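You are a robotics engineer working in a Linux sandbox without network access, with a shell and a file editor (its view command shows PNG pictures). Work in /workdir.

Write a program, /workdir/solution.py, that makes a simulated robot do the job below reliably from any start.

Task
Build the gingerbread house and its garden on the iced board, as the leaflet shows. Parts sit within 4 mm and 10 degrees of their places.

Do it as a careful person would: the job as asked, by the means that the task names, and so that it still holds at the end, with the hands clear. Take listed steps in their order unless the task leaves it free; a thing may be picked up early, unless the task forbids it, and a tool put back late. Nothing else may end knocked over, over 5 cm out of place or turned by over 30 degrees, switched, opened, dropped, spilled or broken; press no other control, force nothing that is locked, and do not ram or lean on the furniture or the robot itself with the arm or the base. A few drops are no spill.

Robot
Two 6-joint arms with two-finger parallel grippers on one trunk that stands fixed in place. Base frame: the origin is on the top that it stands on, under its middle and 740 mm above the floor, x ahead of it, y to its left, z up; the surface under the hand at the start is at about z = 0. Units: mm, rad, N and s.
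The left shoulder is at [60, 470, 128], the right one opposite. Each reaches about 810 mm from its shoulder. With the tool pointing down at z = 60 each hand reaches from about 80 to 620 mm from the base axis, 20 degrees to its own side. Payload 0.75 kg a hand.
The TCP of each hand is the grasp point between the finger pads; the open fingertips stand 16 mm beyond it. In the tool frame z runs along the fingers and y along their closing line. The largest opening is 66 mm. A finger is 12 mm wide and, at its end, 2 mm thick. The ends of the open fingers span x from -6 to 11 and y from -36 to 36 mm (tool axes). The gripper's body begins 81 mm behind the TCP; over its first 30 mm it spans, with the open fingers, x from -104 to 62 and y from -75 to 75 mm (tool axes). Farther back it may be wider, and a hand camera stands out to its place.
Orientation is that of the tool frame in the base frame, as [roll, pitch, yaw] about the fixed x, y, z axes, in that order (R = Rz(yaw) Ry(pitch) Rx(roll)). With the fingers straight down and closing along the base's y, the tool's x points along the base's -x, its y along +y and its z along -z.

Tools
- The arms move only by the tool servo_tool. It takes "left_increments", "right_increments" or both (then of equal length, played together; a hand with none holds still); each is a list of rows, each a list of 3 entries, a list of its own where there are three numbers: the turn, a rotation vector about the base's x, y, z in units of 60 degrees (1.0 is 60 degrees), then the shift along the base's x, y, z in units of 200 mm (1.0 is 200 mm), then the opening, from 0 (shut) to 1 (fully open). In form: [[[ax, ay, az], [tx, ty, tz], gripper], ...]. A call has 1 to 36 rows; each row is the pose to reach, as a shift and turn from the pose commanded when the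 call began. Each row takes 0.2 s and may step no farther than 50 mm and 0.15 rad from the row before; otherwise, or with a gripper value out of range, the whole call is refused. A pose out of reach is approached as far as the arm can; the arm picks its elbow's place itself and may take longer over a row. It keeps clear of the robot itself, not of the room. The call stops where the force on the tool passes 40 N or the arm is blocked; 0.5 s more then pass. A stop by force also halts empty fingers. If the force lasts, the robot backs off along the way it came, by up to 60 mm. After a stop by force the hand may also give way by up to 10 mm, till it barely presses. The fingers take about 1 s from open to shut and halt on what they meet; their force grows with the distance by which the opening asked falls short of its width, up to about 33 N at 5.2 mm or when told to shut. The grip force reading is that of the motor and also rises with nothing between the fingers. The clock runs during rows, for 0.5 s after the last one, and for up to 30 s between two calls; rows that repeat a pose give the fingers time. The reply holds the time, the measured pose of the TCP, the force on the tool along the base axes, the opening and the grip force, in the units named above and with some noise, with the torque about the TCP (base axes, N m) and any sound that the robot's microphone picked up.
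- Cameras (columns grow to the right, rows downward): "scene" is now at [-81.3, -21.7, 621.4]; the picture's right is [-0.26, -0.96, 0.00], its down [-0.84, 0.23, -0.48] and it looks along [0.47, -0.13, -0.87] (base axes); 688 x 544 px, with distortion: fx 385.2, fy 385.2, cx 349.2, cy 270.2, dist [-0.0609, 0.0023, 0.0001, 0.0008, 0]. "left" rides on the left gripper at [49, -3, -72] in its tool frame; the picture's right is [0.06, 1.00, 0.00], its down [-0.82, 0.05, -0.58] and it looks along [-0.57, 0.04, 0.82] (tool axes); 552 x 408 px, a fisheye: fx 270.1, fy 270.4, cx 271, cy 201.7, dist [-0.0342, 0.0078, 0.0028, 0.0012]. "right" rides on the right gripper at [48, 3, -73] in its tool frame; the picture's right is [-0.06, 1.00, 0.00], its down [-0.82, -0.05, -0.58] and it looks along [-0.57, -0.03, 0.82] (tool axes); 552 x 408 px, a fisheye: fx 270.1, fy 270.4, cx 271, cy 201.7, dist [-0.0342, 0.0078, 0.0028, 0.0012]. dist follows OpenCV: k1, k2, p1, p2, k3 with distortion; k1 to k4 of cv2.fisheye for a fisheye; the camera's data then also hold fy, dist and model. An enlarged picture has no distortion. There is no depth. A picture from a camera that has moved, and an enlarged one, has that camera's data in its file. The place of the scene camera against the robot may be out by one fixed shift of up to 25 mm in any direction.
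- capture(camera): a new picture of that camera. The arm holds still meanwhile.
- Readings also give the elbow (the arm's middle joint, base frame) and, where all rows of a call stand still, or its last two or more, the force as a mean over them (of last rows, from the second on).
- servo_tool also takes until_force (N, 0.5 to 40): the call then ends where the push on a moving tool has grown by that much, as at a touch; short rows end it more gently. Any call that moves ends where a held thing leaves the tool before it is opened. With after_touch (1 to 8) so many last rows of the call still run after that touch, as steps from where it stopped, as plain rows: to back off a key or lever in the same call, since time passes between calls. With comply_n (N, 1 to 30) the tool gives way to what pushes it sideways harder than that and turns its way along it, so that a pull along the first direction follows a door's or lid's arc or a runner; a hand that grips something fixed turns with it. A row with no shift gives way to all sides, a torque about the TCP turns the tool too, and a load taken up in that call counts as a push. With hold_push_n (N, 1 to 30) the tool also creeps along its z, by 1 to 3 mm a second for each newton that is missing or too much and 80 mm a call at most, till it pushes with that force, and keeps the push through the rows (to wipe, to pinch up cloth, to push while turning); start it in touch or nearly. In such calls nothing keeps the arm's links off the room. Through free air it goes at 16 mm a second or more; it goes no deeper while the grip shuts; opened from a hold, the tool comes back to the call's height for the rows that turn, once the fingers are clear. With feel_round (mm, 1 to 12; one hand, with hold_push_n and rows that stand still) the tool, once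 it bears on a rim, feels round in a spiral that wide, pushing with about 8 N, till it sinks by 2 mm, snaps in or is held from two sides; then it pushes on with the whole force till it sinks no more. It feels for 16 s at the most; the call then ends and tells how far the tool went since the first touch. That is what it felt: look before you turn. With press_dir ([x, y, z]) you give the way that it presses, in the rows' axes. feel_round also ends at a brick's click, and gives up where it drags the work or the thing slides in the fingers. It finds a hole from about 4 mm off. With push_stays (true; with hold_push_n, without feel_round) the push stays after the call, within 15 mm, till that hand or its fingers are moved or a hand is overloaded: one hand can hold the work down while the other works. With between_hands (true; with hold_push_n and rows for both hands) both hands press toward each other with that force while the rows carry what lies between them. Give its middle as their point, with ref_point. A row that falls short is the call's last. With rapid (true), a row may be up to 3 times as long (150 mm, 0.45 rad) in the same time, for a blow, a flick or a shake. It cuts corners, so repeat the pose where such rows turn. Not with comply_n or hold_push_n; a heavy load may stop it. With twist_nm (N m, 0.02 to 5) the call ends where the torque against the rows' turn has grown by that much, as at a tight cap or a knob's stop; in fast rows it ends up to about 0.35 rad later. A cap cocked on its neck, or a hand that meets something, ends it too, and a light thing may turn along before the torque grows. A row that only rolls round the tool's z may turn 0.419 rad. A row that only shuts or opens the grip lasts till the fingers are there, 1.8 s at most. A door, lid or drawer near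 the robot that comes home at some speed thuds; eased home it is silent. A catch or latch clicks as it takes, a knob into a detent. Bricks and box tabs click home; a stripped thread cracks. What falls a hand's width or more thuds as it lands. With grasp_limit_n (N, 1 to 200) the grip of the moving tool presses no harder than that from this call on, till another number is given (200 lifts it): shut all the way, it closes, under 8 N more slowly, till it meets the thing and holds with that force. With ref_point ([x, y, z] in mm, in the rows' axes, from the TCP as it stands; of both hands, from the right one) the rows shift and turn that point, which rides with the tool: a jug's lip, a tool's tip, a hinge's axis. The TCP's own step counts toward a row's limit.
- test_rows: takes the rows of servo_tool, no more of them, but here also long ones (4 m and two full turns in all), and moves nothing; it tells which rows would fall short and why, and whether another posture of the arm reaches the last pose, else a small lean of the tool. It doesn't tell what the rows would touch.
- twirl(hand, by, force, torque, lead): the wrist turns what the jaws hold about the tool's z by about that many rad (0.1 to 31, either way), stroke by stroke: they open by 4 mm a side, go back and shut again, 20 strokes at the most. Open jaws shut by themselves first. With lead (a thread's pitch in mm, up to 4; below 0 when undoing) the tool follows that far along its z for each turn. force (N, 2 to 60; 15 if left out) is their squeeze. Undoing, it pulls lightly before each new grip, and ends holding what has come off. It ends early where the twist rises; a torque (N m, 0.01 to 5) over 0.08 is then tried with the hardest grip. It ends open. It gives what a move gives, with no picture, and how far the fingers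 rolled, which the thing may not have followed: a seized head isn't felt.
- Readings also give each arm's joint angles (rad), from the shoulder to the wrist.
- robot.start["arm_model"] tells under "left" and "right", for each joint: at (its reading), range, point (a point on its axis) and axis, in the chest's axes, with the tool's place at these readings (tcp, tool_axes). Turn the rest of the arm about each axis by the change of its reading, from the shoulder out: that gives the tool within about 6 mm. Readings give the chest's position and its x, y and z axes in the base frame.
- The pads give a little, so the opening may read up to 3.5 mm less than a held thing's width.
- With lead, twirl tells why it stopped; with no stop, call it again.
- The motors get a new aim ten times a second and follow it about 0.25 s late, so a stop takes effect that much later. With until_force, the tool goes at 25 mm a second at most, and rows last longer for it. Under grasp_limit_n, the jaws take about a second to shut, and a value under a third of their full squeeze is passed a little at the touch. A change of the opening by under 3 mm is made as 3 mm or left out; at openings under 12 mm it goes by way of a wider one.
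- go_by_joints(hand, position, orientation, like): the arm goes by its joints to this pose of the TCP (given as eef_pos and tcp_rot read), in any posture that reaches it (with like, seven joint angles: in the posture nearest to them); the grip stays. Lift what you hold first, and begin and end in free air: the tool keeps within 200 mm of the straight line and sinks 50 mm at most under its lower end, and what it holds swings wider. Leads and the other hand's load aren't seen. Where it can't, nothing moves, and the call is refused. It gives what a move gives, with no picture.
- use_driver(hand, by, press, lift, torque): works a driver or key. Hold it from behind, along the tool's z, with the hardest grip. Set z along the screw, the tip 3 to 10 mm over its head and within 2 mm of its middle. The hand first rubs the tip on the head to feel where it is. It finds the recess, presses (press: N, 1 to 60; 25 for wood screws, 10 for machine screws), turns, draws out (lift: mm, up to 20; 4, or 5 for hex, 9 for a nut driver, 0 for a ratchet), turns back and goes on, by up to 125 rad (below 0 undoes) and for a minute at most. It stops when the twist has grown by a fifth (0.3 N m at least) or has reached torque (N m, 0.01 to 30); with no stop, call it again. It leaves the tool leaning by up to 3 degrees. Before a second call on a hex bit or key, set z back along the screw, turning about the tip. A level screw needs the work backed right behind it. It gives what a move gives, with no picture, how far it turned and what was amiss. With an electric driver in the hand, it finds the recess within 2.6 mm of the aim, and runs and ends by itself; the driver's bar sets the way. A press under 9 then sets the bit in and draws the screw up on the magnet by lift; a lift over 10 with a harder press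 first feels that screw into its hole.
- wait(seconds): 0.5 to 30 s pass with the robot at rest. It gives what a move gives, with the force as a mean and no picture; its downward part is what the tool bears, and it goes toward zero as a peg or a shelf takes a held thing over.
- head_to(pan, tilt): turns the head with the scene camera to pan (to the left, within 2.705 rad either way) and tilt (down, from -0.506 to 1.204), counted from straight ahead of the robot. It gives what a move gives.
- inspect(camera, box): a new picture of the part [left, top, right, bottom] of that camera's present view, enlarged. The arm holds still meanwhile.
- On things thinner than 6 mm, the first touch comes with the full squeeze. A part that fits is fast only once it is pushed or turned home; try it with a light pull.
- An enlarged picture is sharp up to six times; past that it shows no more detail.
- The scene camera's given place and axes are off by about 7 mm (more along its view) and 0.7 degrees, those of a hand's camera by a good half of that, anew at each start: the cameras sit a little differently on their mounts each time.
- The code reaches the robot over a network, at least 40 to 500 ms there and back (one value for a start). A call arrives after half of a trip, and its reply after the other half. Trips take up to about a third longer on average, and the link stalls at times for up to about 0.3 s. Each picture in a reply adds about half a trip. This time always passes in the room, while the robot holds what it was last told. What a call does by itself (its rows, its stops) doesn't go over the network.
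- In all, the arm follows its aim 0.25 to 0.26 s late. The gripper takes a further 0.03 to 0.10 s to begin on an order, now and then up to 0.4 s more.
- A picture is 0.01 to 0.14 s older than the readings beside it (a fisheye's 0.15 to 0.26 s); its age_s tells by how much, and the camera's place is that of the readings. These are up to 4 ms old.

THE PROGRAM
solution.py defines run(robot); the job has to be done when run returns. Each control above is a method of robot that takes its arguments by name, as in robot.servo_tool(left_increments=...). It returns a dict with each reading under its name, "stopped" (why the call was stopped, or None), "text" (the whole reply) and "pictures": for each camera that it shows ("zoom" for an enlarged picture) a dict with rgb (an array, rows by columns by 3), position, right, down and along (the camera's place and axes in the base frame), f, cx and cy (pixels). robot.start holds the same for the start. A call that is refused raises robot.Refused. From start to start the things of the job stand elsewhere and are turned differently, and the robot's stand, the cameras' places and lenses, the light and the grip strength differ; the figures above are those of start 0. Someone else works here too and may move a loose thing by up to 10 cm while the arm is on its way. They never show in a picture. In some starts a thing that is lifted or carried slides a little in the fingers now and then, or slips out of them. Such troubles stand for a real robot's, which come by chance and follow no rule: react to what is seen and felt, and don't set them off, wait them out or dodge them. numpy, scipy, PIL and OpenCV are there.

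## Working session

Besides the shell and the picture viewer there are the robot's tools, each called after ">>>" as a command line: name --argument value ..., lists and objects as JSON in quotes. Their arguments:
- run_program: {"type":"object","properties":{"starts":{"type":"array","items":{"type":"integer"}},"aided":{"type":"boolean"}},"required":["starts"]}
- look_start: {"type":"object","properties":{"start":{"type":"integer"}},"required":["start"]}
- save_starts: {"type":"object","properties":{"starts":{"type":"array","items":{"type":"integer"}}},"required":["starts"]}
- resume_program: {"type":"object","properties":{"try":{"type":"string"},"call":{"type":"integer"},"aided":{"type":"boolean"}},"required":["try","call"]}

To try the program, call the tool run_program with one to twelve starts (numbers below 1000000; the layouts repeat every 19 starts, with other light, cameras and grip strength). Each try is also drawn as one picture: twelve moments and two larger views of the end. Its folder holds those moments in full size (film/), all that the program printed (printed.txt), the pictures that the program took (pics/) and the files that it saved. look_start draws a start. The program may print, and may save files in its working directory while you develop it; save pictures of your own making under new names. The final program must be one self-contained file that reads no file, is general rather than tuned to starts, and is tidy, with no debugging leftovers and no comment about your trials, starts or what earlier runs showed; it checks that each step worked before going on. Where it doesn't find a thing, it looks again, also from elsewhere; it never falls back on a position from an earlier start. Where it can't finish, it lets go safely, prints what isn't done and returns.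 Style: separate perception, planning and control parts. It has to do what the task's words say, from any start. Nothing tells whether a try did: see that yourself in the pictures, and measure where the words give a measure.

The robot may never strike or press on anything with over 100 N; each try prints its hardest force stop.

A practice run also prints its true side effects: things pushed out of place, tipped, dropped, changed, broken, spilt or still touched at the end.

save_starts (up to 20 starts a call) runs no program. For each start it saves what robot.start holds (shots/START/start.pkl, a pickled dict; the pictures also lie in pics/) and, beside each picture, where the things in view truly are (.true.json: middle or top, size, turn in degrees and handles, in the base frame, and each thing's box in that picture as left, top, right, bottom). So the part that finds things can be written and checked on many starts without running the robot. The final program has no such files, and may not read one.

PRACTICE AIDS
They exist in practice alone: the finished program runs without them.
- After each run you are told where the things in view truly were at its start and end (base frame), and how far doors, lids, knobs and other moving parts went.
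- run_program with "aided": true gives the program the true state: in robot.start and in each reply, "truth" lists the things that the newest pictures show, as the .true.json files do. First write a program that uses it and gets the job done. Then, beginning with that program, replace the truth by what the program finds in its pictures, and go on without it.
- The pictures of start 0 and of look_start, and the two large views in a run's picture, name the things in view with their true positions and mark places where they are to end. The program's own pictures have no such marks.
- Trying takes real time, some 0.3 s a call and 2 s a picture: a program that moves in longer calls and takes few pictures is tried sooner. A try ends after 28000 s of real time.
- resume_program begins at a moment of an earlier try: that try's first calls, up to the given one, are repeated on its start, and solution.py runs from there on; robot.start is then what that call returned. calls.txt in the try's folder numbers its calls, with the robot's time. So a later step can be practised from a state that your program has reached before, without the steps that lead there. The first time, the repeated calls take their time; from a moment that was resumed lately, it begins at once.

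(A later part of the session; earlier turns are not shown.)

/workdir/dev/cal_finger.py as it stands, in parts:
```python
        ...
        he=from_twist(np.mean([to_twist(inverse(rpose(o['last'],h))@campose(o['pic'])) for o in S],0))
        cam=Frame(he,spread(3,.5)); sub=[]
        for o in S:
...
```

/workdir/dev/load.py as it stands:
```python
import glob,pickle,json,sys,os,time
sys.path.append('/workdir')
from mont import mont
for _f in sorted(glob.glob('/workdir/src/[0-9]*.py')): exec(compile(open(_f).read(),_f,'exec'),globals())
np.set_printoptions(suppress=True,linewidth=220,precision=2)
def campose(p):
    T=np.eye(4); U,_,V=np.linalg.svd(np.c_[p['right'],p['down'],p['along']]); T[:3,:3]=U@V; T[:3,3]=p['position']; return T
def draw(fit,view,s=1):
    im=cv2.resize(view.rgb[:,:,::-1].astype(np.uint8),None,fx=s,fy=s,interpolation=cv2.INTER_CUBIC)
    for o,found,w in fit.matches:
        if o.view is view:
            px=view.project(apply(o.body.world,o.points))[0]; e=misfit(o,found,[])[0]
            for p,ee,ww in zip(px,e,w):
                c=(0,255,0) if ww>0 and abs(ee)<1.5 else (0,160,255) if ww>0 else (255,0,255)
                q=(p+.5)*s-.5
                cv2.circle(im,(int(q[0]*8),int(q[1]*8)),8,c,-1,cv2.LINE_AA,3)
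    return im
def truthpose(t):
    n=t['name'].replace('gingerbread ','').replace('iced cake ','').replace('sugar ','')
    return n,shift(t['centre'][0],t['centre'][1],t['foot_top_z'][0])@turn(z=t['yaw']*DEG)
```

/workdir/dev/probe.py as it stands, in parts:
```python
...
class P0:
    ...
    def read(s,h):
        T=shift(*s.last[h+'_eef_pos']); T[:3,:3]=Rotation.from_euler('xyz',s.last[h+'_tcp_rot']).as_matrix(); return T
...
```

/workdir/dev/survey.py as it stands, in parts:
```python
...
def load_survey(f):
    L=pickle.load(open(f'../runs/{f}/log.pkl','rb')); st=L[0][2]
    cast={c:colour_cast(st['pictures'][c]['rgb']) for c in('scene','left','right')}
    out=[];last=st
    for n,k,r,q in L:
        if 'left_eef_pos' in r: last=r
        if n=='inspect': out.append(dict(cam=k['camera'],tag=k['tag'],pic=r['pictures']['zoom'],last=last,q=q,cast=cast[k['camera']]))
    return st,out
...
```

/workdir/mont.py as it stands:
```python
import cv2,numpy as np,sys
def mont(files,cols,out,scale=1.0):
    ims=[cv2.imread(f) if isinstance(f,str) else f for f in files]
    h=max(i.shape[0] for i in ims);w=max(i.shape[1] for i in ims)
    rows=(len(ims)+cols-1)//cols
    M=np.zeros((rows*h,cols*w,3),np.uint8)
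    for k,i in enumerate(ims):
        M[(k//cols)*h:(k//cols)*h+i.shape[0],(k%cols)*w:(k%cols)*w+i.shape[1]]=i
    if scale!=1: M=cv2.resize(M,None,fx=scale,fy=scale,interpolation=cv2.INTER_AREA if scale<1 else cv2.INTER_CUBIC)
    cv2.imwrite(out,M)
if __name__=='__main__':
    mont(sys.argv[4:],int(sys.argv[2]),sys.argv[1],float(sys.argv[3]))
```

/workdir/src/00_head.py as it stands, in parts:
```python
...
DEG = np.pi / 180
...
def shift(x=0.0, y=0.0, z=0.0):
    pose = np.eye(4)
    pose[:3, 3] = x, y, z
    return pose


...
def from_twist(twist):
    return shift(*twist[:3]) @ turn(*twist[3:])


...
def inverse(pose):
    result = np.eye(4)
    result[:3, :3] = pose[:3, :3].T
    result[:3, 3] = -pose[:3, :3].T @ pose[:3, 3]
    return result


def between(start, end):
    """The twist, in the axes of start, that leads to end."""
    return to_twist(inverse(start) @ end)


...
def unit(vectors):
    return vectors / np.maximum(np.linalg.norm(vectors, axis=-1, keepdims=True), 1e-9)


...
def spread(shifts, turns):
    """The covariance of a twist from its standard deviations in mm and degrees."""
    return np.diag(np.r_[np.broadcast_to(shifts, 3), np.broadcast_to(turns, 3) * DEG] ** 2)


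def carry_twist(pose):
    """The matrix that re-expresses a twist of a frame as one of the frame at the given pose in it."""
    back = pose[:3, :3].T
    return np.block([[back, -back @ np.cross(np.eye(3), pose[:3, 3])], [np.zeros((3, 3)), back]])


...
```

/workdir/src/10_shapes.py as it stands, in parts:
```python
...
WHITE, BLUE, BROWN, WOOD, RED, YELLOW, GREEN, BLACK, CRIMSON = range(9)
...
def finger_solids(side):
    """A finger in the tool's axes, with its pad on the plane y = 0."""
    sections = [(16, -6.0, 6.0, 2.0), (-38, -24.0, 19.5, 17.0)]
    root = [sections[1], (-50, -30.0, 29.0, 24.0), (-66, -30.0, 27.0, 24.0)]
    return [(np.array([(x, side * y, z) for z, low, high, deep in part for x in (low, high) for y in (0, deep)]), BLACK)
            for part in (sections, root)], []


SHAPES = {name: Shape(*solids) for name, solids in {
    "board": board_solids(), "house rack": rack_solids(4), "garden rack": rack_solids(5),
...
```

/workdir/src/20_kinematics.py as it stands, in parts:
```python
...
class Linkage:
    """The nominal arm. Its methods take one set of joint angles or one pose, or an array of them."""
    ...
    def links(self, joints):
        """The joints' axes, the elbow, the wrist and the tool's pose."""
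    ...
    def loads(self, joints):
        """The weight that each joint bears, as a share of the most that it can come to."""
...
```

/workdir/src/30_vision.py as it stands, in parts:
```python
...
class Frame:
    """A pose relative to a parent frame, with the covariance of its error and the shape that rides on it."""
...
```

View /workdir/v/a.png

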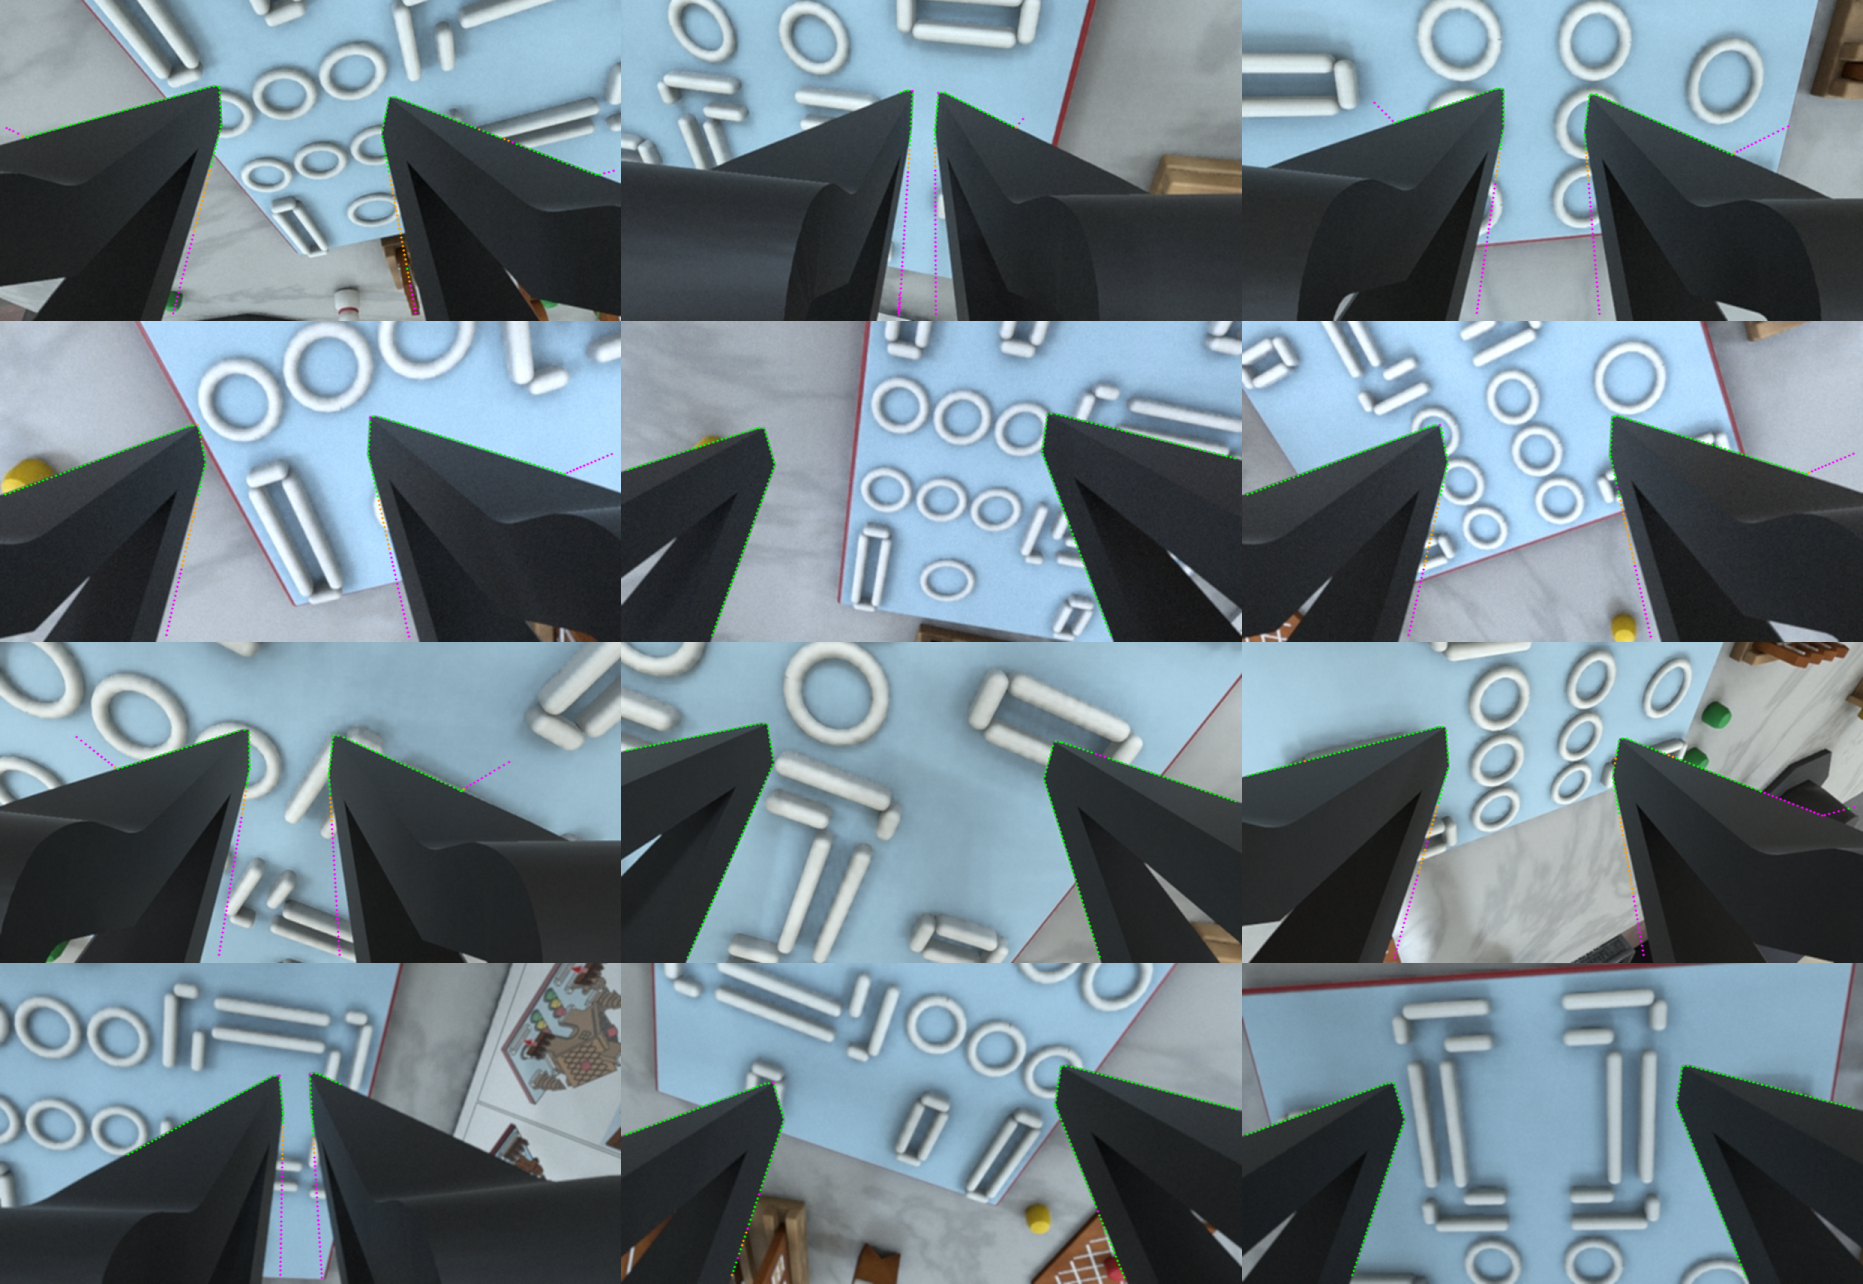

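```bash
cd /workdir/dev; python3 - <<'EOF'
s=open('../src/10_shapes.py').read()
a=s.index('    sections = [(16'); b=s.index('SHAPES = {name')
s=s[:a]+'''    sections = [(16, -4.5, 6.0, 0.01, 1.8), (-45, -20.0, 20.0, 3.0, 28.0)]
    return [(np.array([(x, side * y, z) for z, *sizes in sections for x in sizes[:2] for y in sizes[2:]]), BLACK)], []


'''+s[b:]
open('../src/10_shapes.py','w').write(s)
s=open('cal_finger.py').read()
s=s.replace("cam=Frame(he,spread(3,.5))","cam=Frame(he@from_twist(HE[f,h]*np.array([1,1,1,DEG,DEG,DEG])),carry_twist(he)@spread(.3,[.1,.1,1.])@carry_twist(he).T)")
s=s.replace("fits=[]","fits=[]\nHE={('007_start14','left'):[.79,2.33,-1.27,-.24,-1.09,.84],('007_start14','right'):[2.5,.78,.15,.43,.74,-1.35],('007_start4','left'):[2.8,2.44,.23,-.06,-.18,-.37],('007_start4','right'):[.46,-1.62,2.13,.5,-.06,.22]}")
open('cal_finger.py','w').write(s)
EOF
time python3 cal_finger.py
```

```text
(11652, np.float64(1.7566301465430851), np.float64(0.40902849296258154))
(12012, np.float64(0.29997651335622), np.float64(0.9307359307359307))
(11746, np.float64(1.4332382306873586), np.float64(0.5113230035756854))
(11943, np.float64(0.20243857828113657), np.float64(0.9658377292137654))
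(11890, np.float64(0.14200220301853225), np.float64(0.9745164003364172))
(11853, np.float64(0.11958071971206993), np.float64(0.9810174639331815))
(11847, np.float64(0.11566533876955327), np.float64(0.9831180889676712))
(11845, np.float64(0.11374205581455585), np.float64(0.9844660194174757))
(11834, np.float64(0.11106585597446905), np.float64(0.9865641372317052))
(11830, np.float64(0.11009237280735888), np.float64(0.9863060016906171))
    sections = [(16, -1.83[4.5|0.16], 8.11[6.0|0.15], 1.65[0.01|0.08], -0.04[1.8|0.02]), (-45, -24.09[20.0|0.20], 20.08[20.0|0.17], 6.11[3.0|0.05], 28.59[28.0|0.15])]
[ 46.49  -3.19 -74.8 ] [-0.18 -1.02 -0.22] [-0.08  0.01 -1.46]
[ 46.56   6.37 -73.47] [-0.34  1.19  0.3 ] [0.05 0.   1.32]
[ 45.69  -0.15 -73.64] [-0.07 -0.19 -0.09] [-0.12 -0.02 -0.01]
[ 47.93   3.66 -70.12] [0.46 0.19 0.38] [ 0.01 -0.01 -0.  ]
real	0m5.153s
user	0m4.925s
sys	0m0.444s
```

View /workdir/v/a.png

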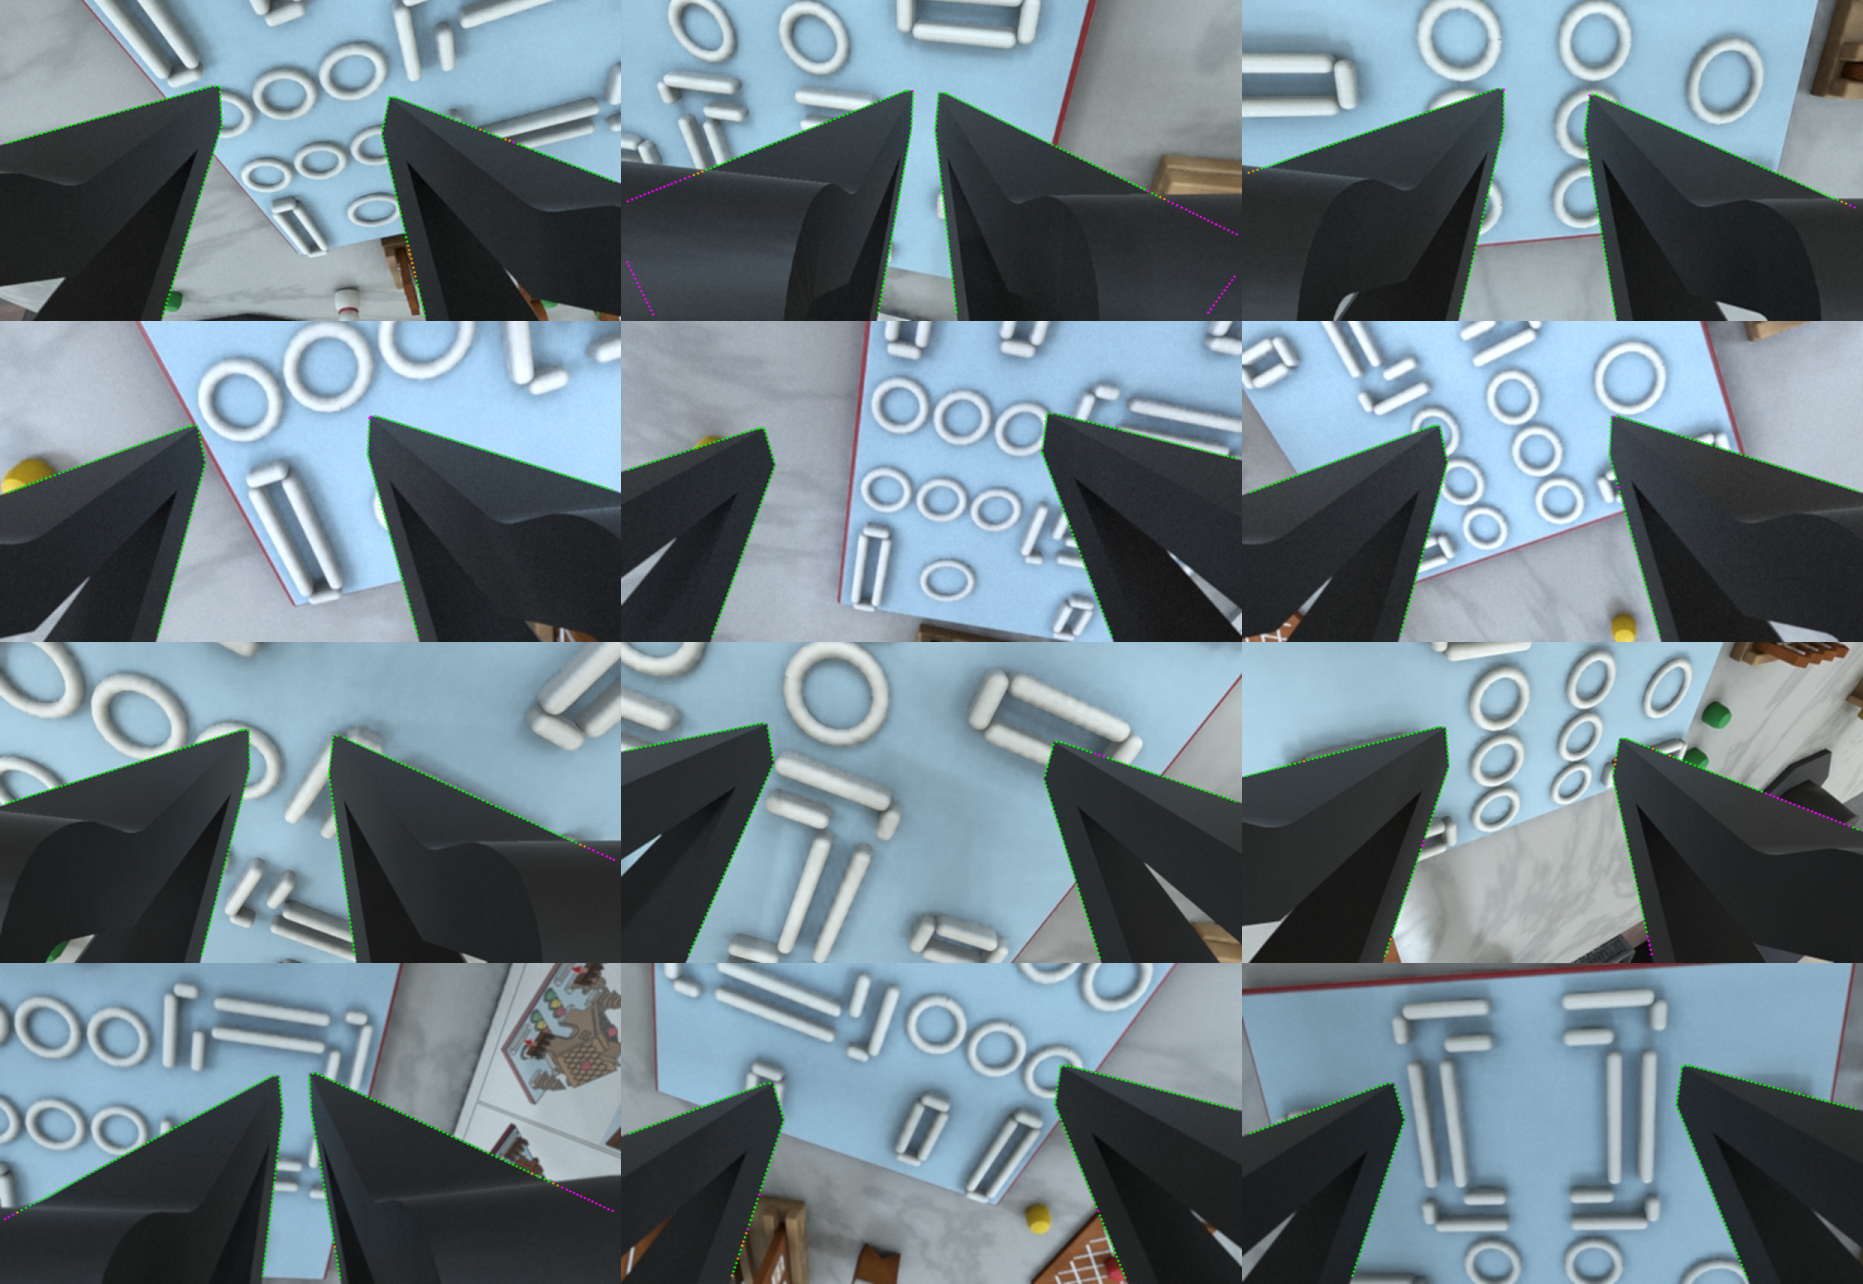

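```bash
cd /workdir/dev; python3 - <<'EOF'
s=open('../src/10_shapes.py').read()
s=s.replace("[(16, -4.5, 6.0, 0.01, 1.8), (-45, -20.0, 20.0, 3.0, 28.0)]","[(16, -1.8, 8.1, 0, 1.7), (-45, -24.1, 20.1, 6.1, 28.6)]")
open('../src/10_shapes.py','w').write(s)
EOF
cat > t1.py <<'EOF'
from survey import *
L=pickle.load(open('../runs/006_start2/log.pkl','rb'))
print([ (x[1].get('camera'),x[1].get('tag')) for x in L if x[0] in('inspect','capture')])
ims=[x[2]['pictures']['zoom']['rgb'][:,:,::-1] for x in L if x[0]=='inspect' and 'show' in x[1].get('tag')]
mont(ims,4,'../v/a.png',.7)
EOF
python3 t1.py; sed -n '/def main/,$p' ../runs/006_start2/solution.py
```

```text
[('left', 'wall pre'), ('left', 'wall at'), ('left', 'wall held'), ('scene', 'wall show'), ('scene', 'wall show'), ('left', 'door pre'), ('left', 'door at'), ('left', 'door held'), ('scene', 'door show'), ('scene', 'door show'), ('left', 'window pre'), ('left', 'window at'), ('left', 'window held'), ('scene', 'window show'), ('scene', 'window show'), ('right', 'fence pre'), ('right', 'fence at'), ('right', 'fence held'), ('scene', 'fence show'), ('scene', 'fence show'), ('right', 'd man pre'), ('right', 'd man at'), ('right', 'd man held'), ('scene', 'd man show'), ('scene', 'd man show'), ('right', 'tree pre'), ('right', 'tree at'), ('right', 'tree held'), ('scene', 'tree show'), ('scene', 'tree show')]
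def main(robot,a):
    T=robot.start['truth']
    print(type(T), list(T)[:3] if isinstance(T,dict) else T[0])
    if isinstance(T,dict): T=T.get('things',T)
    def find(n,k=0): return sorted([t for t in T if n in t['name']],key=lambda t:t['centre'][0])[k]
    for h,n,k,drop in (('left','wall',0,1),('left','door',0,1),('left','window',0,1),('right','fence',0,1),('right','d man',0,1),('right','tree',0,1)):
        t=find(n,k); c=np.array(t['centre']); top=t['foot_top_z'][1]
        sg=1 if h=='left' else -1
        TL=.35 if n=='window' else 0; R=Rz(np.radians(t['yaw']+90))@Rx(-sg*TL)@Rz(-sg*np.pi/2)@DOWN
        p=np.r_[c[:2],top-(6 if n=='fence' else 10)+(10 if h=='left' else 0)]
        a.g[h]=.45
        a.go(h,[300,sg*300,230],DOWN); gj(a,h,p+[0,0,100],R)
        a.go(h,p+[0,0,35],R,step=15)
        e=a.read(h)[0]-a.cmd[h][0]
        hand(a,h,n+' pre')
        a.go(h,p-e,R,step=10)
        hand(a,h,n+' at')
        r=a.go(h,p-e,R,g=0,hold=4); print('grip',r[h+'_grip_width'],r[h+'_finger_force'])
        a.go(h,p+[0,0,130],R,step=20)
        r=hand(a,h,n+' held')
        P=np.array([280,sg*170,260.])
        for j,RR in enumerate((Ry(.4)@Rz(-sg*np.pi/2-sg*-.35)@DOWN,Ry(.4)@Rz(sg*np.pi/2+sg*.35)@DOWN)):
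            gj(a,h,P,RR)
            r=zoomat(a,P+RR[:,2]*(t['size'][2]/2-10),max(t['size'][2]*.75,45),n+' show')
            print([x for x in r['truth'] if n in x['name'] and x['centre'][2]>120])
        a.go(h,P,DOWN)
        D={'wall':[200,20,130],'door':[200,150,200],'window':[200,330,200],'fence':[300,-250,60],'d man':[80,-330,100],'tree':[260,-420,140]}[n]
        a.go(h,[D[0],D[1],230],DOWN); a.go(h,D,DOWN); r=a.go(h,D,DOWN,g=.6,hold=5); print([l for l in r['text'].split('\n') if not l.startswith(('left','right','chest','head'))])
        a.go(h,[D[0],D[1],230],DOWN); a.go(h,[300,sg*400,230],DOWN)
    a.save()
```

View /workdir/v/a.png

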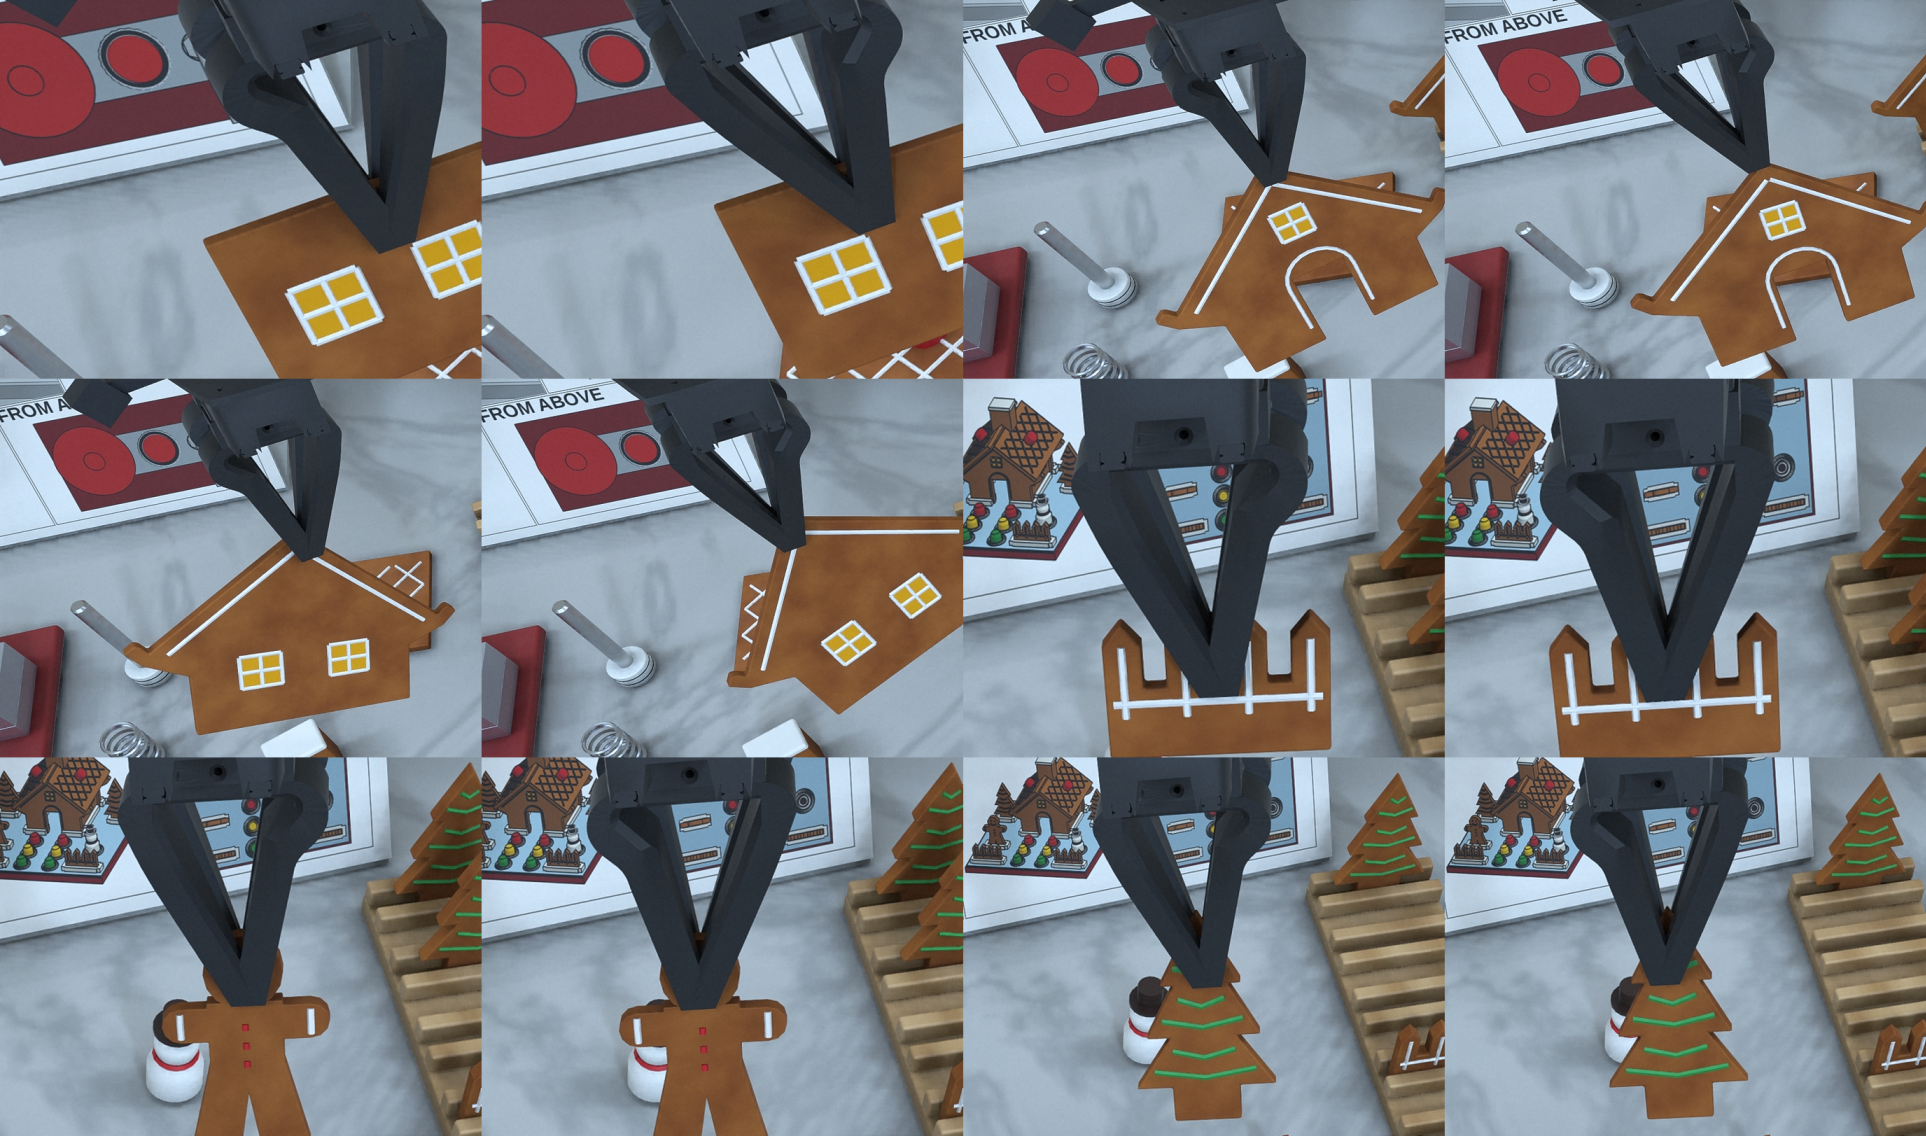

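```bash
cd /workdir/dev; cat >> cal_finger.py <<'EOF'
pickle.dump(dict(zip([(f,h) for f in ('007_start14','007_start4') for h in ('left','right')],[f.free[0].pose for f in fits])),open('handeye.pkl','wb'))
EOF
python3 cal_finger.py | tail -6
cat > armfit2.py <<'EOF'
from load import *
from scipy.optimize import least_squares
LK={'left':Linkage([60,470,128]),'right':Linkage([60,-470,128])}
D,H=pickle.load(open('armdata.pkl','rb')); HE=pickle.load(open('handeye.pkl','rb'))
U=np.array([1,1,1,DEG,DEG,DEG])
def fk(lk,q,ln):
    ax,el,wr,T=lk.links(q); T=T.copy()
    T[:3,3]+=ln[0]*unit(el-lk.shoulder)+ln[1]*unit(wr-el)+ln[2]*T[:3,2]; return T
for f in ('007_start14','007_start4'):
  for h in LK:
    S=[d for d in D if d['f']==f and d['h']==h]; lk=LK[h]; he=HE[f,h]
    for d in S: d['L']=lk.loads(d['q'])
    print(f,h,len(S))
    for name,pri in (('flat',[[3]*6,[0]*6,[3,3,0,0,0,1],[0]*6,[0]*6]),('z',[[3]*6,[0]*6,[3,3,3,0,0,1],[0]*6,[0]*6]),('sag',[[3]*6,[1]*6,[3,3,0,0,0,1],[0]*6,[0]*6]),('tilt',[[3]*6,[0]*6,[3,3,3,1,1,1],[0]*6,[0]*6]),('len',[[3]*6,[0]*6,[3,3,3,0,0,1],[0]*6,[2,2,2,0,0,0]]),('all',[[3]*6,[1]*6,[3,3,3,1,1,1],[.5,.5,.5,.2,.2,.2],[2,2,2,0,0,0]])):
        pri=np.array(pri,float)
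        def res(x):
            y=x.reshape(5,6)*pri; out=[]
            for d in S:
                T=shift(*lk.shoulder)@from_twist(y[2]*U)@shift(*-lk.shoulder)@fk(lk,d['q']+DEG*(y[0]+y[1]*d['L']),y[4])@from_twist(y[3]*U)
                out.append(between(T,d['cam']@inverse(he))*[1,1,1,150,150,150]/.2)
            return np.r_[np.ravel(out),x]
        r=least_squares(res,np.zeros(30)); e=r.fun[:-30].reshape(-1,6)*.2; y=r.x.reshape(5,6)*pri
        print('  ',name,int(2*r.cost),'rms',np.sqrt((e**2).mean(0))*[1,1,1,.38,.38,.38],*[y[k] for k in range(5) if pri[k].any()])
EOF
python3 armfit2.py
```

```text
(11814, np.float64(0.11302201771776274), np.float64(0.9854410022007787))
    sections = [(16, -1.90[1.8|0.15], 8.07[8.1|0.15], 0, 1.66[1.7|0.09]), (-45, -23.95[24.1|0.19], 20.08[20.1|0.17], 6.05[6.1|0.04], 28.51[28.6|0.14])]
[ 46.49  -3.18 -74.9 ] [-0.18 -1.02 -0.32] [-0.08  0.01 -1.46]
[ 46.56   6.36 -73.57] [-0.34  1.18  0.2 ] [0.04 0.   1.32]
[ 45.69  -0.15 -73.74] [-0.06 -0.2  -0.19] [-0.12 -0.02 -0.01]
[ 47.92   3.65 -70.21] [0.45 0.18 0.28] [ 0.01  0.   -0.01]
007_start14 left 32
   flat 491 rms [0.39 0.34 0.36 0.11 0.11 0.08] [-0.16 -0.03 -0.32  0.36 -1.25  3.53] [-4.87  0.36  0.    0.    0.   -0.02]
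   z 438 rms [0.35 0.32 0.32 0.11 0.11 0.08] [-0.17 -0.27 -0.32  0.36 -1.04  3.51] [-4.44 -0.18 -2.18  0.    0.   -0.02]
   sag 461 rms [0.38 0.34 0.33 0.11 0.11 0.07] [-0.14  0.3  -0.29  0.35 -1.2   3.56] [-0.   -0.32 -0.19  0.03  0.04  0.72] [-5.18  0.58  0.    0.    0.   -0.02]
   tilt 204 rms [0.22 0.16 0.13 0.11 0.08 0.07] [-0.1  -0.53 -0.4   0.76 -1.06  3.57] [-6.38 -0.72 -1.52  0.14  0.58 -0.01]
   len 437 rms [0.36 0.32 0.32 0.11 0.11 0.08] [-0.17 -0.27 -0.31  0.36 -1.04  3.5 ] [-4.29 -0.38 -2.21  0.    0.   -0.02] [ 0.01 -0.22  0.01  0.    0.    0.  ]
   all 153 rms [0.2  0.16 0.13 0.07 0.08 0.05] [-0.13 -0.62 -0.73  0.76 -1.03  3.54] [ 0.   -0.19  0.28 -0.03 -0.09  1.36] [-5.92 -0.88 -1.57  0.45  0.71 -0.01] [ 0.08  0.01 -0.01  0.08 -0.01  0.02] [ 0.18 -0.7  -0.2   0.    0.    0.  ]
007_start14 right 33
   flat 819 rms [0.5  0.32 0.48 0.16 0.17 0.07] [-0.47 -0.05 -0.23  2.22  1.84 -1.06] [ 6.13 -2.37  0.    0.    0.   -0.05]
   z 758 rms [0.46 0.31 0.49 0.15 0.16 0.05] [-0.46 -0.12 -0.43  2.22  2.09 -1.05] [ 6.14 -2.54 -1.58  0.    0.   -0.05]
   sag 803 rms [0.5  0.3  0.48 0.15 0.17 0.06] [-0.47 -0.08 -0.5   2.21  1.83 -1.05] [0.   0.01 0.35 0.13 0.   0.73] [ 6.25 -2.27  0.    0.    0.   -0.05]
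   tilt 273 rms [0.25 0.21 0.21 0.1  0.12 0.05] [-0.44 -0.79 -0.44  1.84  2.11 -0.93] [ 5.33 -2.   -1.69 -0.32  0.73 -0.05]
   len 709 rms [0.44 0.31 0.46 0.15 0.16 0.05] [-0.46 -0.07 -0.52  2.23  2.12 -1.04] [ 6.88 -1.48 -2.36  0.   -0.   -0.05] [-0.63 -1.34 -0.94  0.    0.    0.  ]
   all 226 rms [0.23 0.18 0.19 0.09 0.11 0.04] [-0.44 -0.65 -0.4   1.85  2.13 -0.92] [ 0.   -0.07 -0.23 -0.15  0.05  0.79] [ 5.91 -1.19 -2.26 -0.34  0.73 -0.05] [ 0.1  -0.01 -0.06 -0.05 -0.   -0.  ] [-0.76 -1.3  -0.94  0.    0.    0.  ]
007_start4 left 29
   flat 289 rms [0.27 0.27 0.23 0.12 0.1  0.06] [ 0.92 -0.35  0.38 -2.16  1.08  2.01] [3.55 0.33 0.   0.   0.   0.1 ]
   z 273 rms [0.26 0.25 0.21 0.12 0.1  0.06] [ 0.91 -0.46  0.38 -2.16  1.18  1.99] [ 3.82  0.11 -1.04  0.    0.    0.1 ]
   sag 259 rms [0.27 0.25 0.21 0.12 0.1  0.05] [ 0.92 -0.14  0.67 -2.16  1.12  2.02] [ 0.   -0.21 -0.41 -0.13 -0.1   0.99] [3.42 0.52 0.   0.   0.   0.1 ]
   tilt 197 rms [0.22 0.17 0.13 0.12 0.08 0.06] [ 0.96 -0.46  0.29 -1.97  1.18  2.05] [ 2.64 -0.22 -0.66 -0.04  0.25  0.11]
   len 259 rms [0.26 0.23 0.2  0.12 0.1  0.06] [ 0.89 -0.44  0.44 -2.16  1.09  1.98] [ 4.2  -0.17  0.1  -0.   -0.    0.1 ] [-0.53 -0.23  0.31  0.    0.    0.  ]
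   all 118 rms [0.2  0.16 0.14 0.06 0.07 0.04] [ 0.91 -0.6   0.37 -1.98  1.16  2.  ] [ 0.   -0.22 -0.17 -0.18 -0.11  0.84] [ 3.31 -0.3  -0.08  0.35  0.49  0.1 ] [ 0.1  -0.02 -0.02  0.11 -0.    0.01] [-0.14 -0.75 -0.28  0.    0.    0.  ]
007_start4 right 32
   flat 254 rms [0.27 0.23 0.23 0.08 0.1  0.06] [ 0.5   0.09 -0.08 -0.68 -0.15  0.63] [ 1.88 -1.16  0.    0.    0.    0.06]
   z 242 rms [0.27 0.22 0.21 0.08 0.1  0.05] [ 0.51 -0.02 -0.09 -0.69 -0.04  0.64] [ 2.12 -0.91 -1.07  0.    0.    0.06]
   sag 235 rms [0.26 0.23 0.22 0.08 0.1  0.05] [ 0.51  0.25 -0.68 -0.69 -0.13  0.63] [-0.   -0.19  0.65  0.07 -0.08  1.09] [ 1.91 -1.27  0.    0.    0.    0.06]
   tilt 171 rms [0.21 0.18 0.16 0.07 0.09 0.04] [ 0.5  -0.75 -0.04 -0.88 -0.    0.66] [ 1.78 -0.29 -1.52 -0.42  0.53  0.06]
   len 241 rms [0.27 0.22 0.21 0.08 0.1  0.05] [ 0.51 -0.01 -0.09 -0.69 -0.05  0.64] [ 2.24 -0.73 -0.86  0.   -0.    0.06] [-0.24 -0.08 -0.09  0.    0.    0.  ]
   all 157 rms [0.2  0.18 0.16 0.07 0.09 0.03] [ 0.49 -0.58  0.1  -0.88 -0.    0.63] [-0.   -0.16 -0.23 -0.1  -0.07  1.16] [ 1.89  0.08 -1.72 -0.44  0.55  0.05] [ 0.12 -0.01 -0.03  0.    0.02  0.  ] [-0.15 -0.46 -0.54  0.    0.    0.  ]
```

```bash
cd /workdir/dev; cat > t1.py <<'EOF'
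from survey import *
st,O=load_survey('007_start14')
print([(o['cam'][0],o['tag'][-8:]) for o in O if o['tag']!='board'])
ims=[o['pic']['rgb'][:,:,::-1] for o in O if o['tag']!='board']
mont([cv2.resize(i,(int(i.shape[1]*400/i.shape[0]),400)) for i in ims[:13]],4,'../v/a.png',.9)
mont([i[:420] for i in ims[13::2]],4,'../v/b.png',.8)
EOF
python3 t1.py
```

```text
[('s', 'ow gable'), ('s', 'or gable'), ('s', 'ead wall'), ('s', 'ead roof'), ('s', 'ead roof'), ('s', ' chimney'), ('s', 'ead tree'), ('s', 'ead tree'), ('s', 'read man'), ('s', ' snowman'), ('s', ' gumdrop'), ('s', ' gumdrop'), ('l', 'or gable'), ('l', 'or gable'), ('l', 'ead wall'), ('l', 'ead wall'), ('l', 'ead roof'), ('l', 'ead roof'), ('l', 'ead roof'), ('l', 'ead roof'), ('l', ' chimney'), ('l', ' chimney'), ('r', 'ead tree'), ('r', 'ead tree'), ('r', 'ead tree'), ('r', 'ead tree'), ('r', 'read man'), ('r', 'read man'), ('r', ' snowman'), ('r', ' snowman'), ('r', 'ad fence'), ('r', 'ad fence'), ('r', 'ad fence'), ('r', 'ad fence'), ('r', ' gumdrop'), ('r', ' gumdrop')]
```

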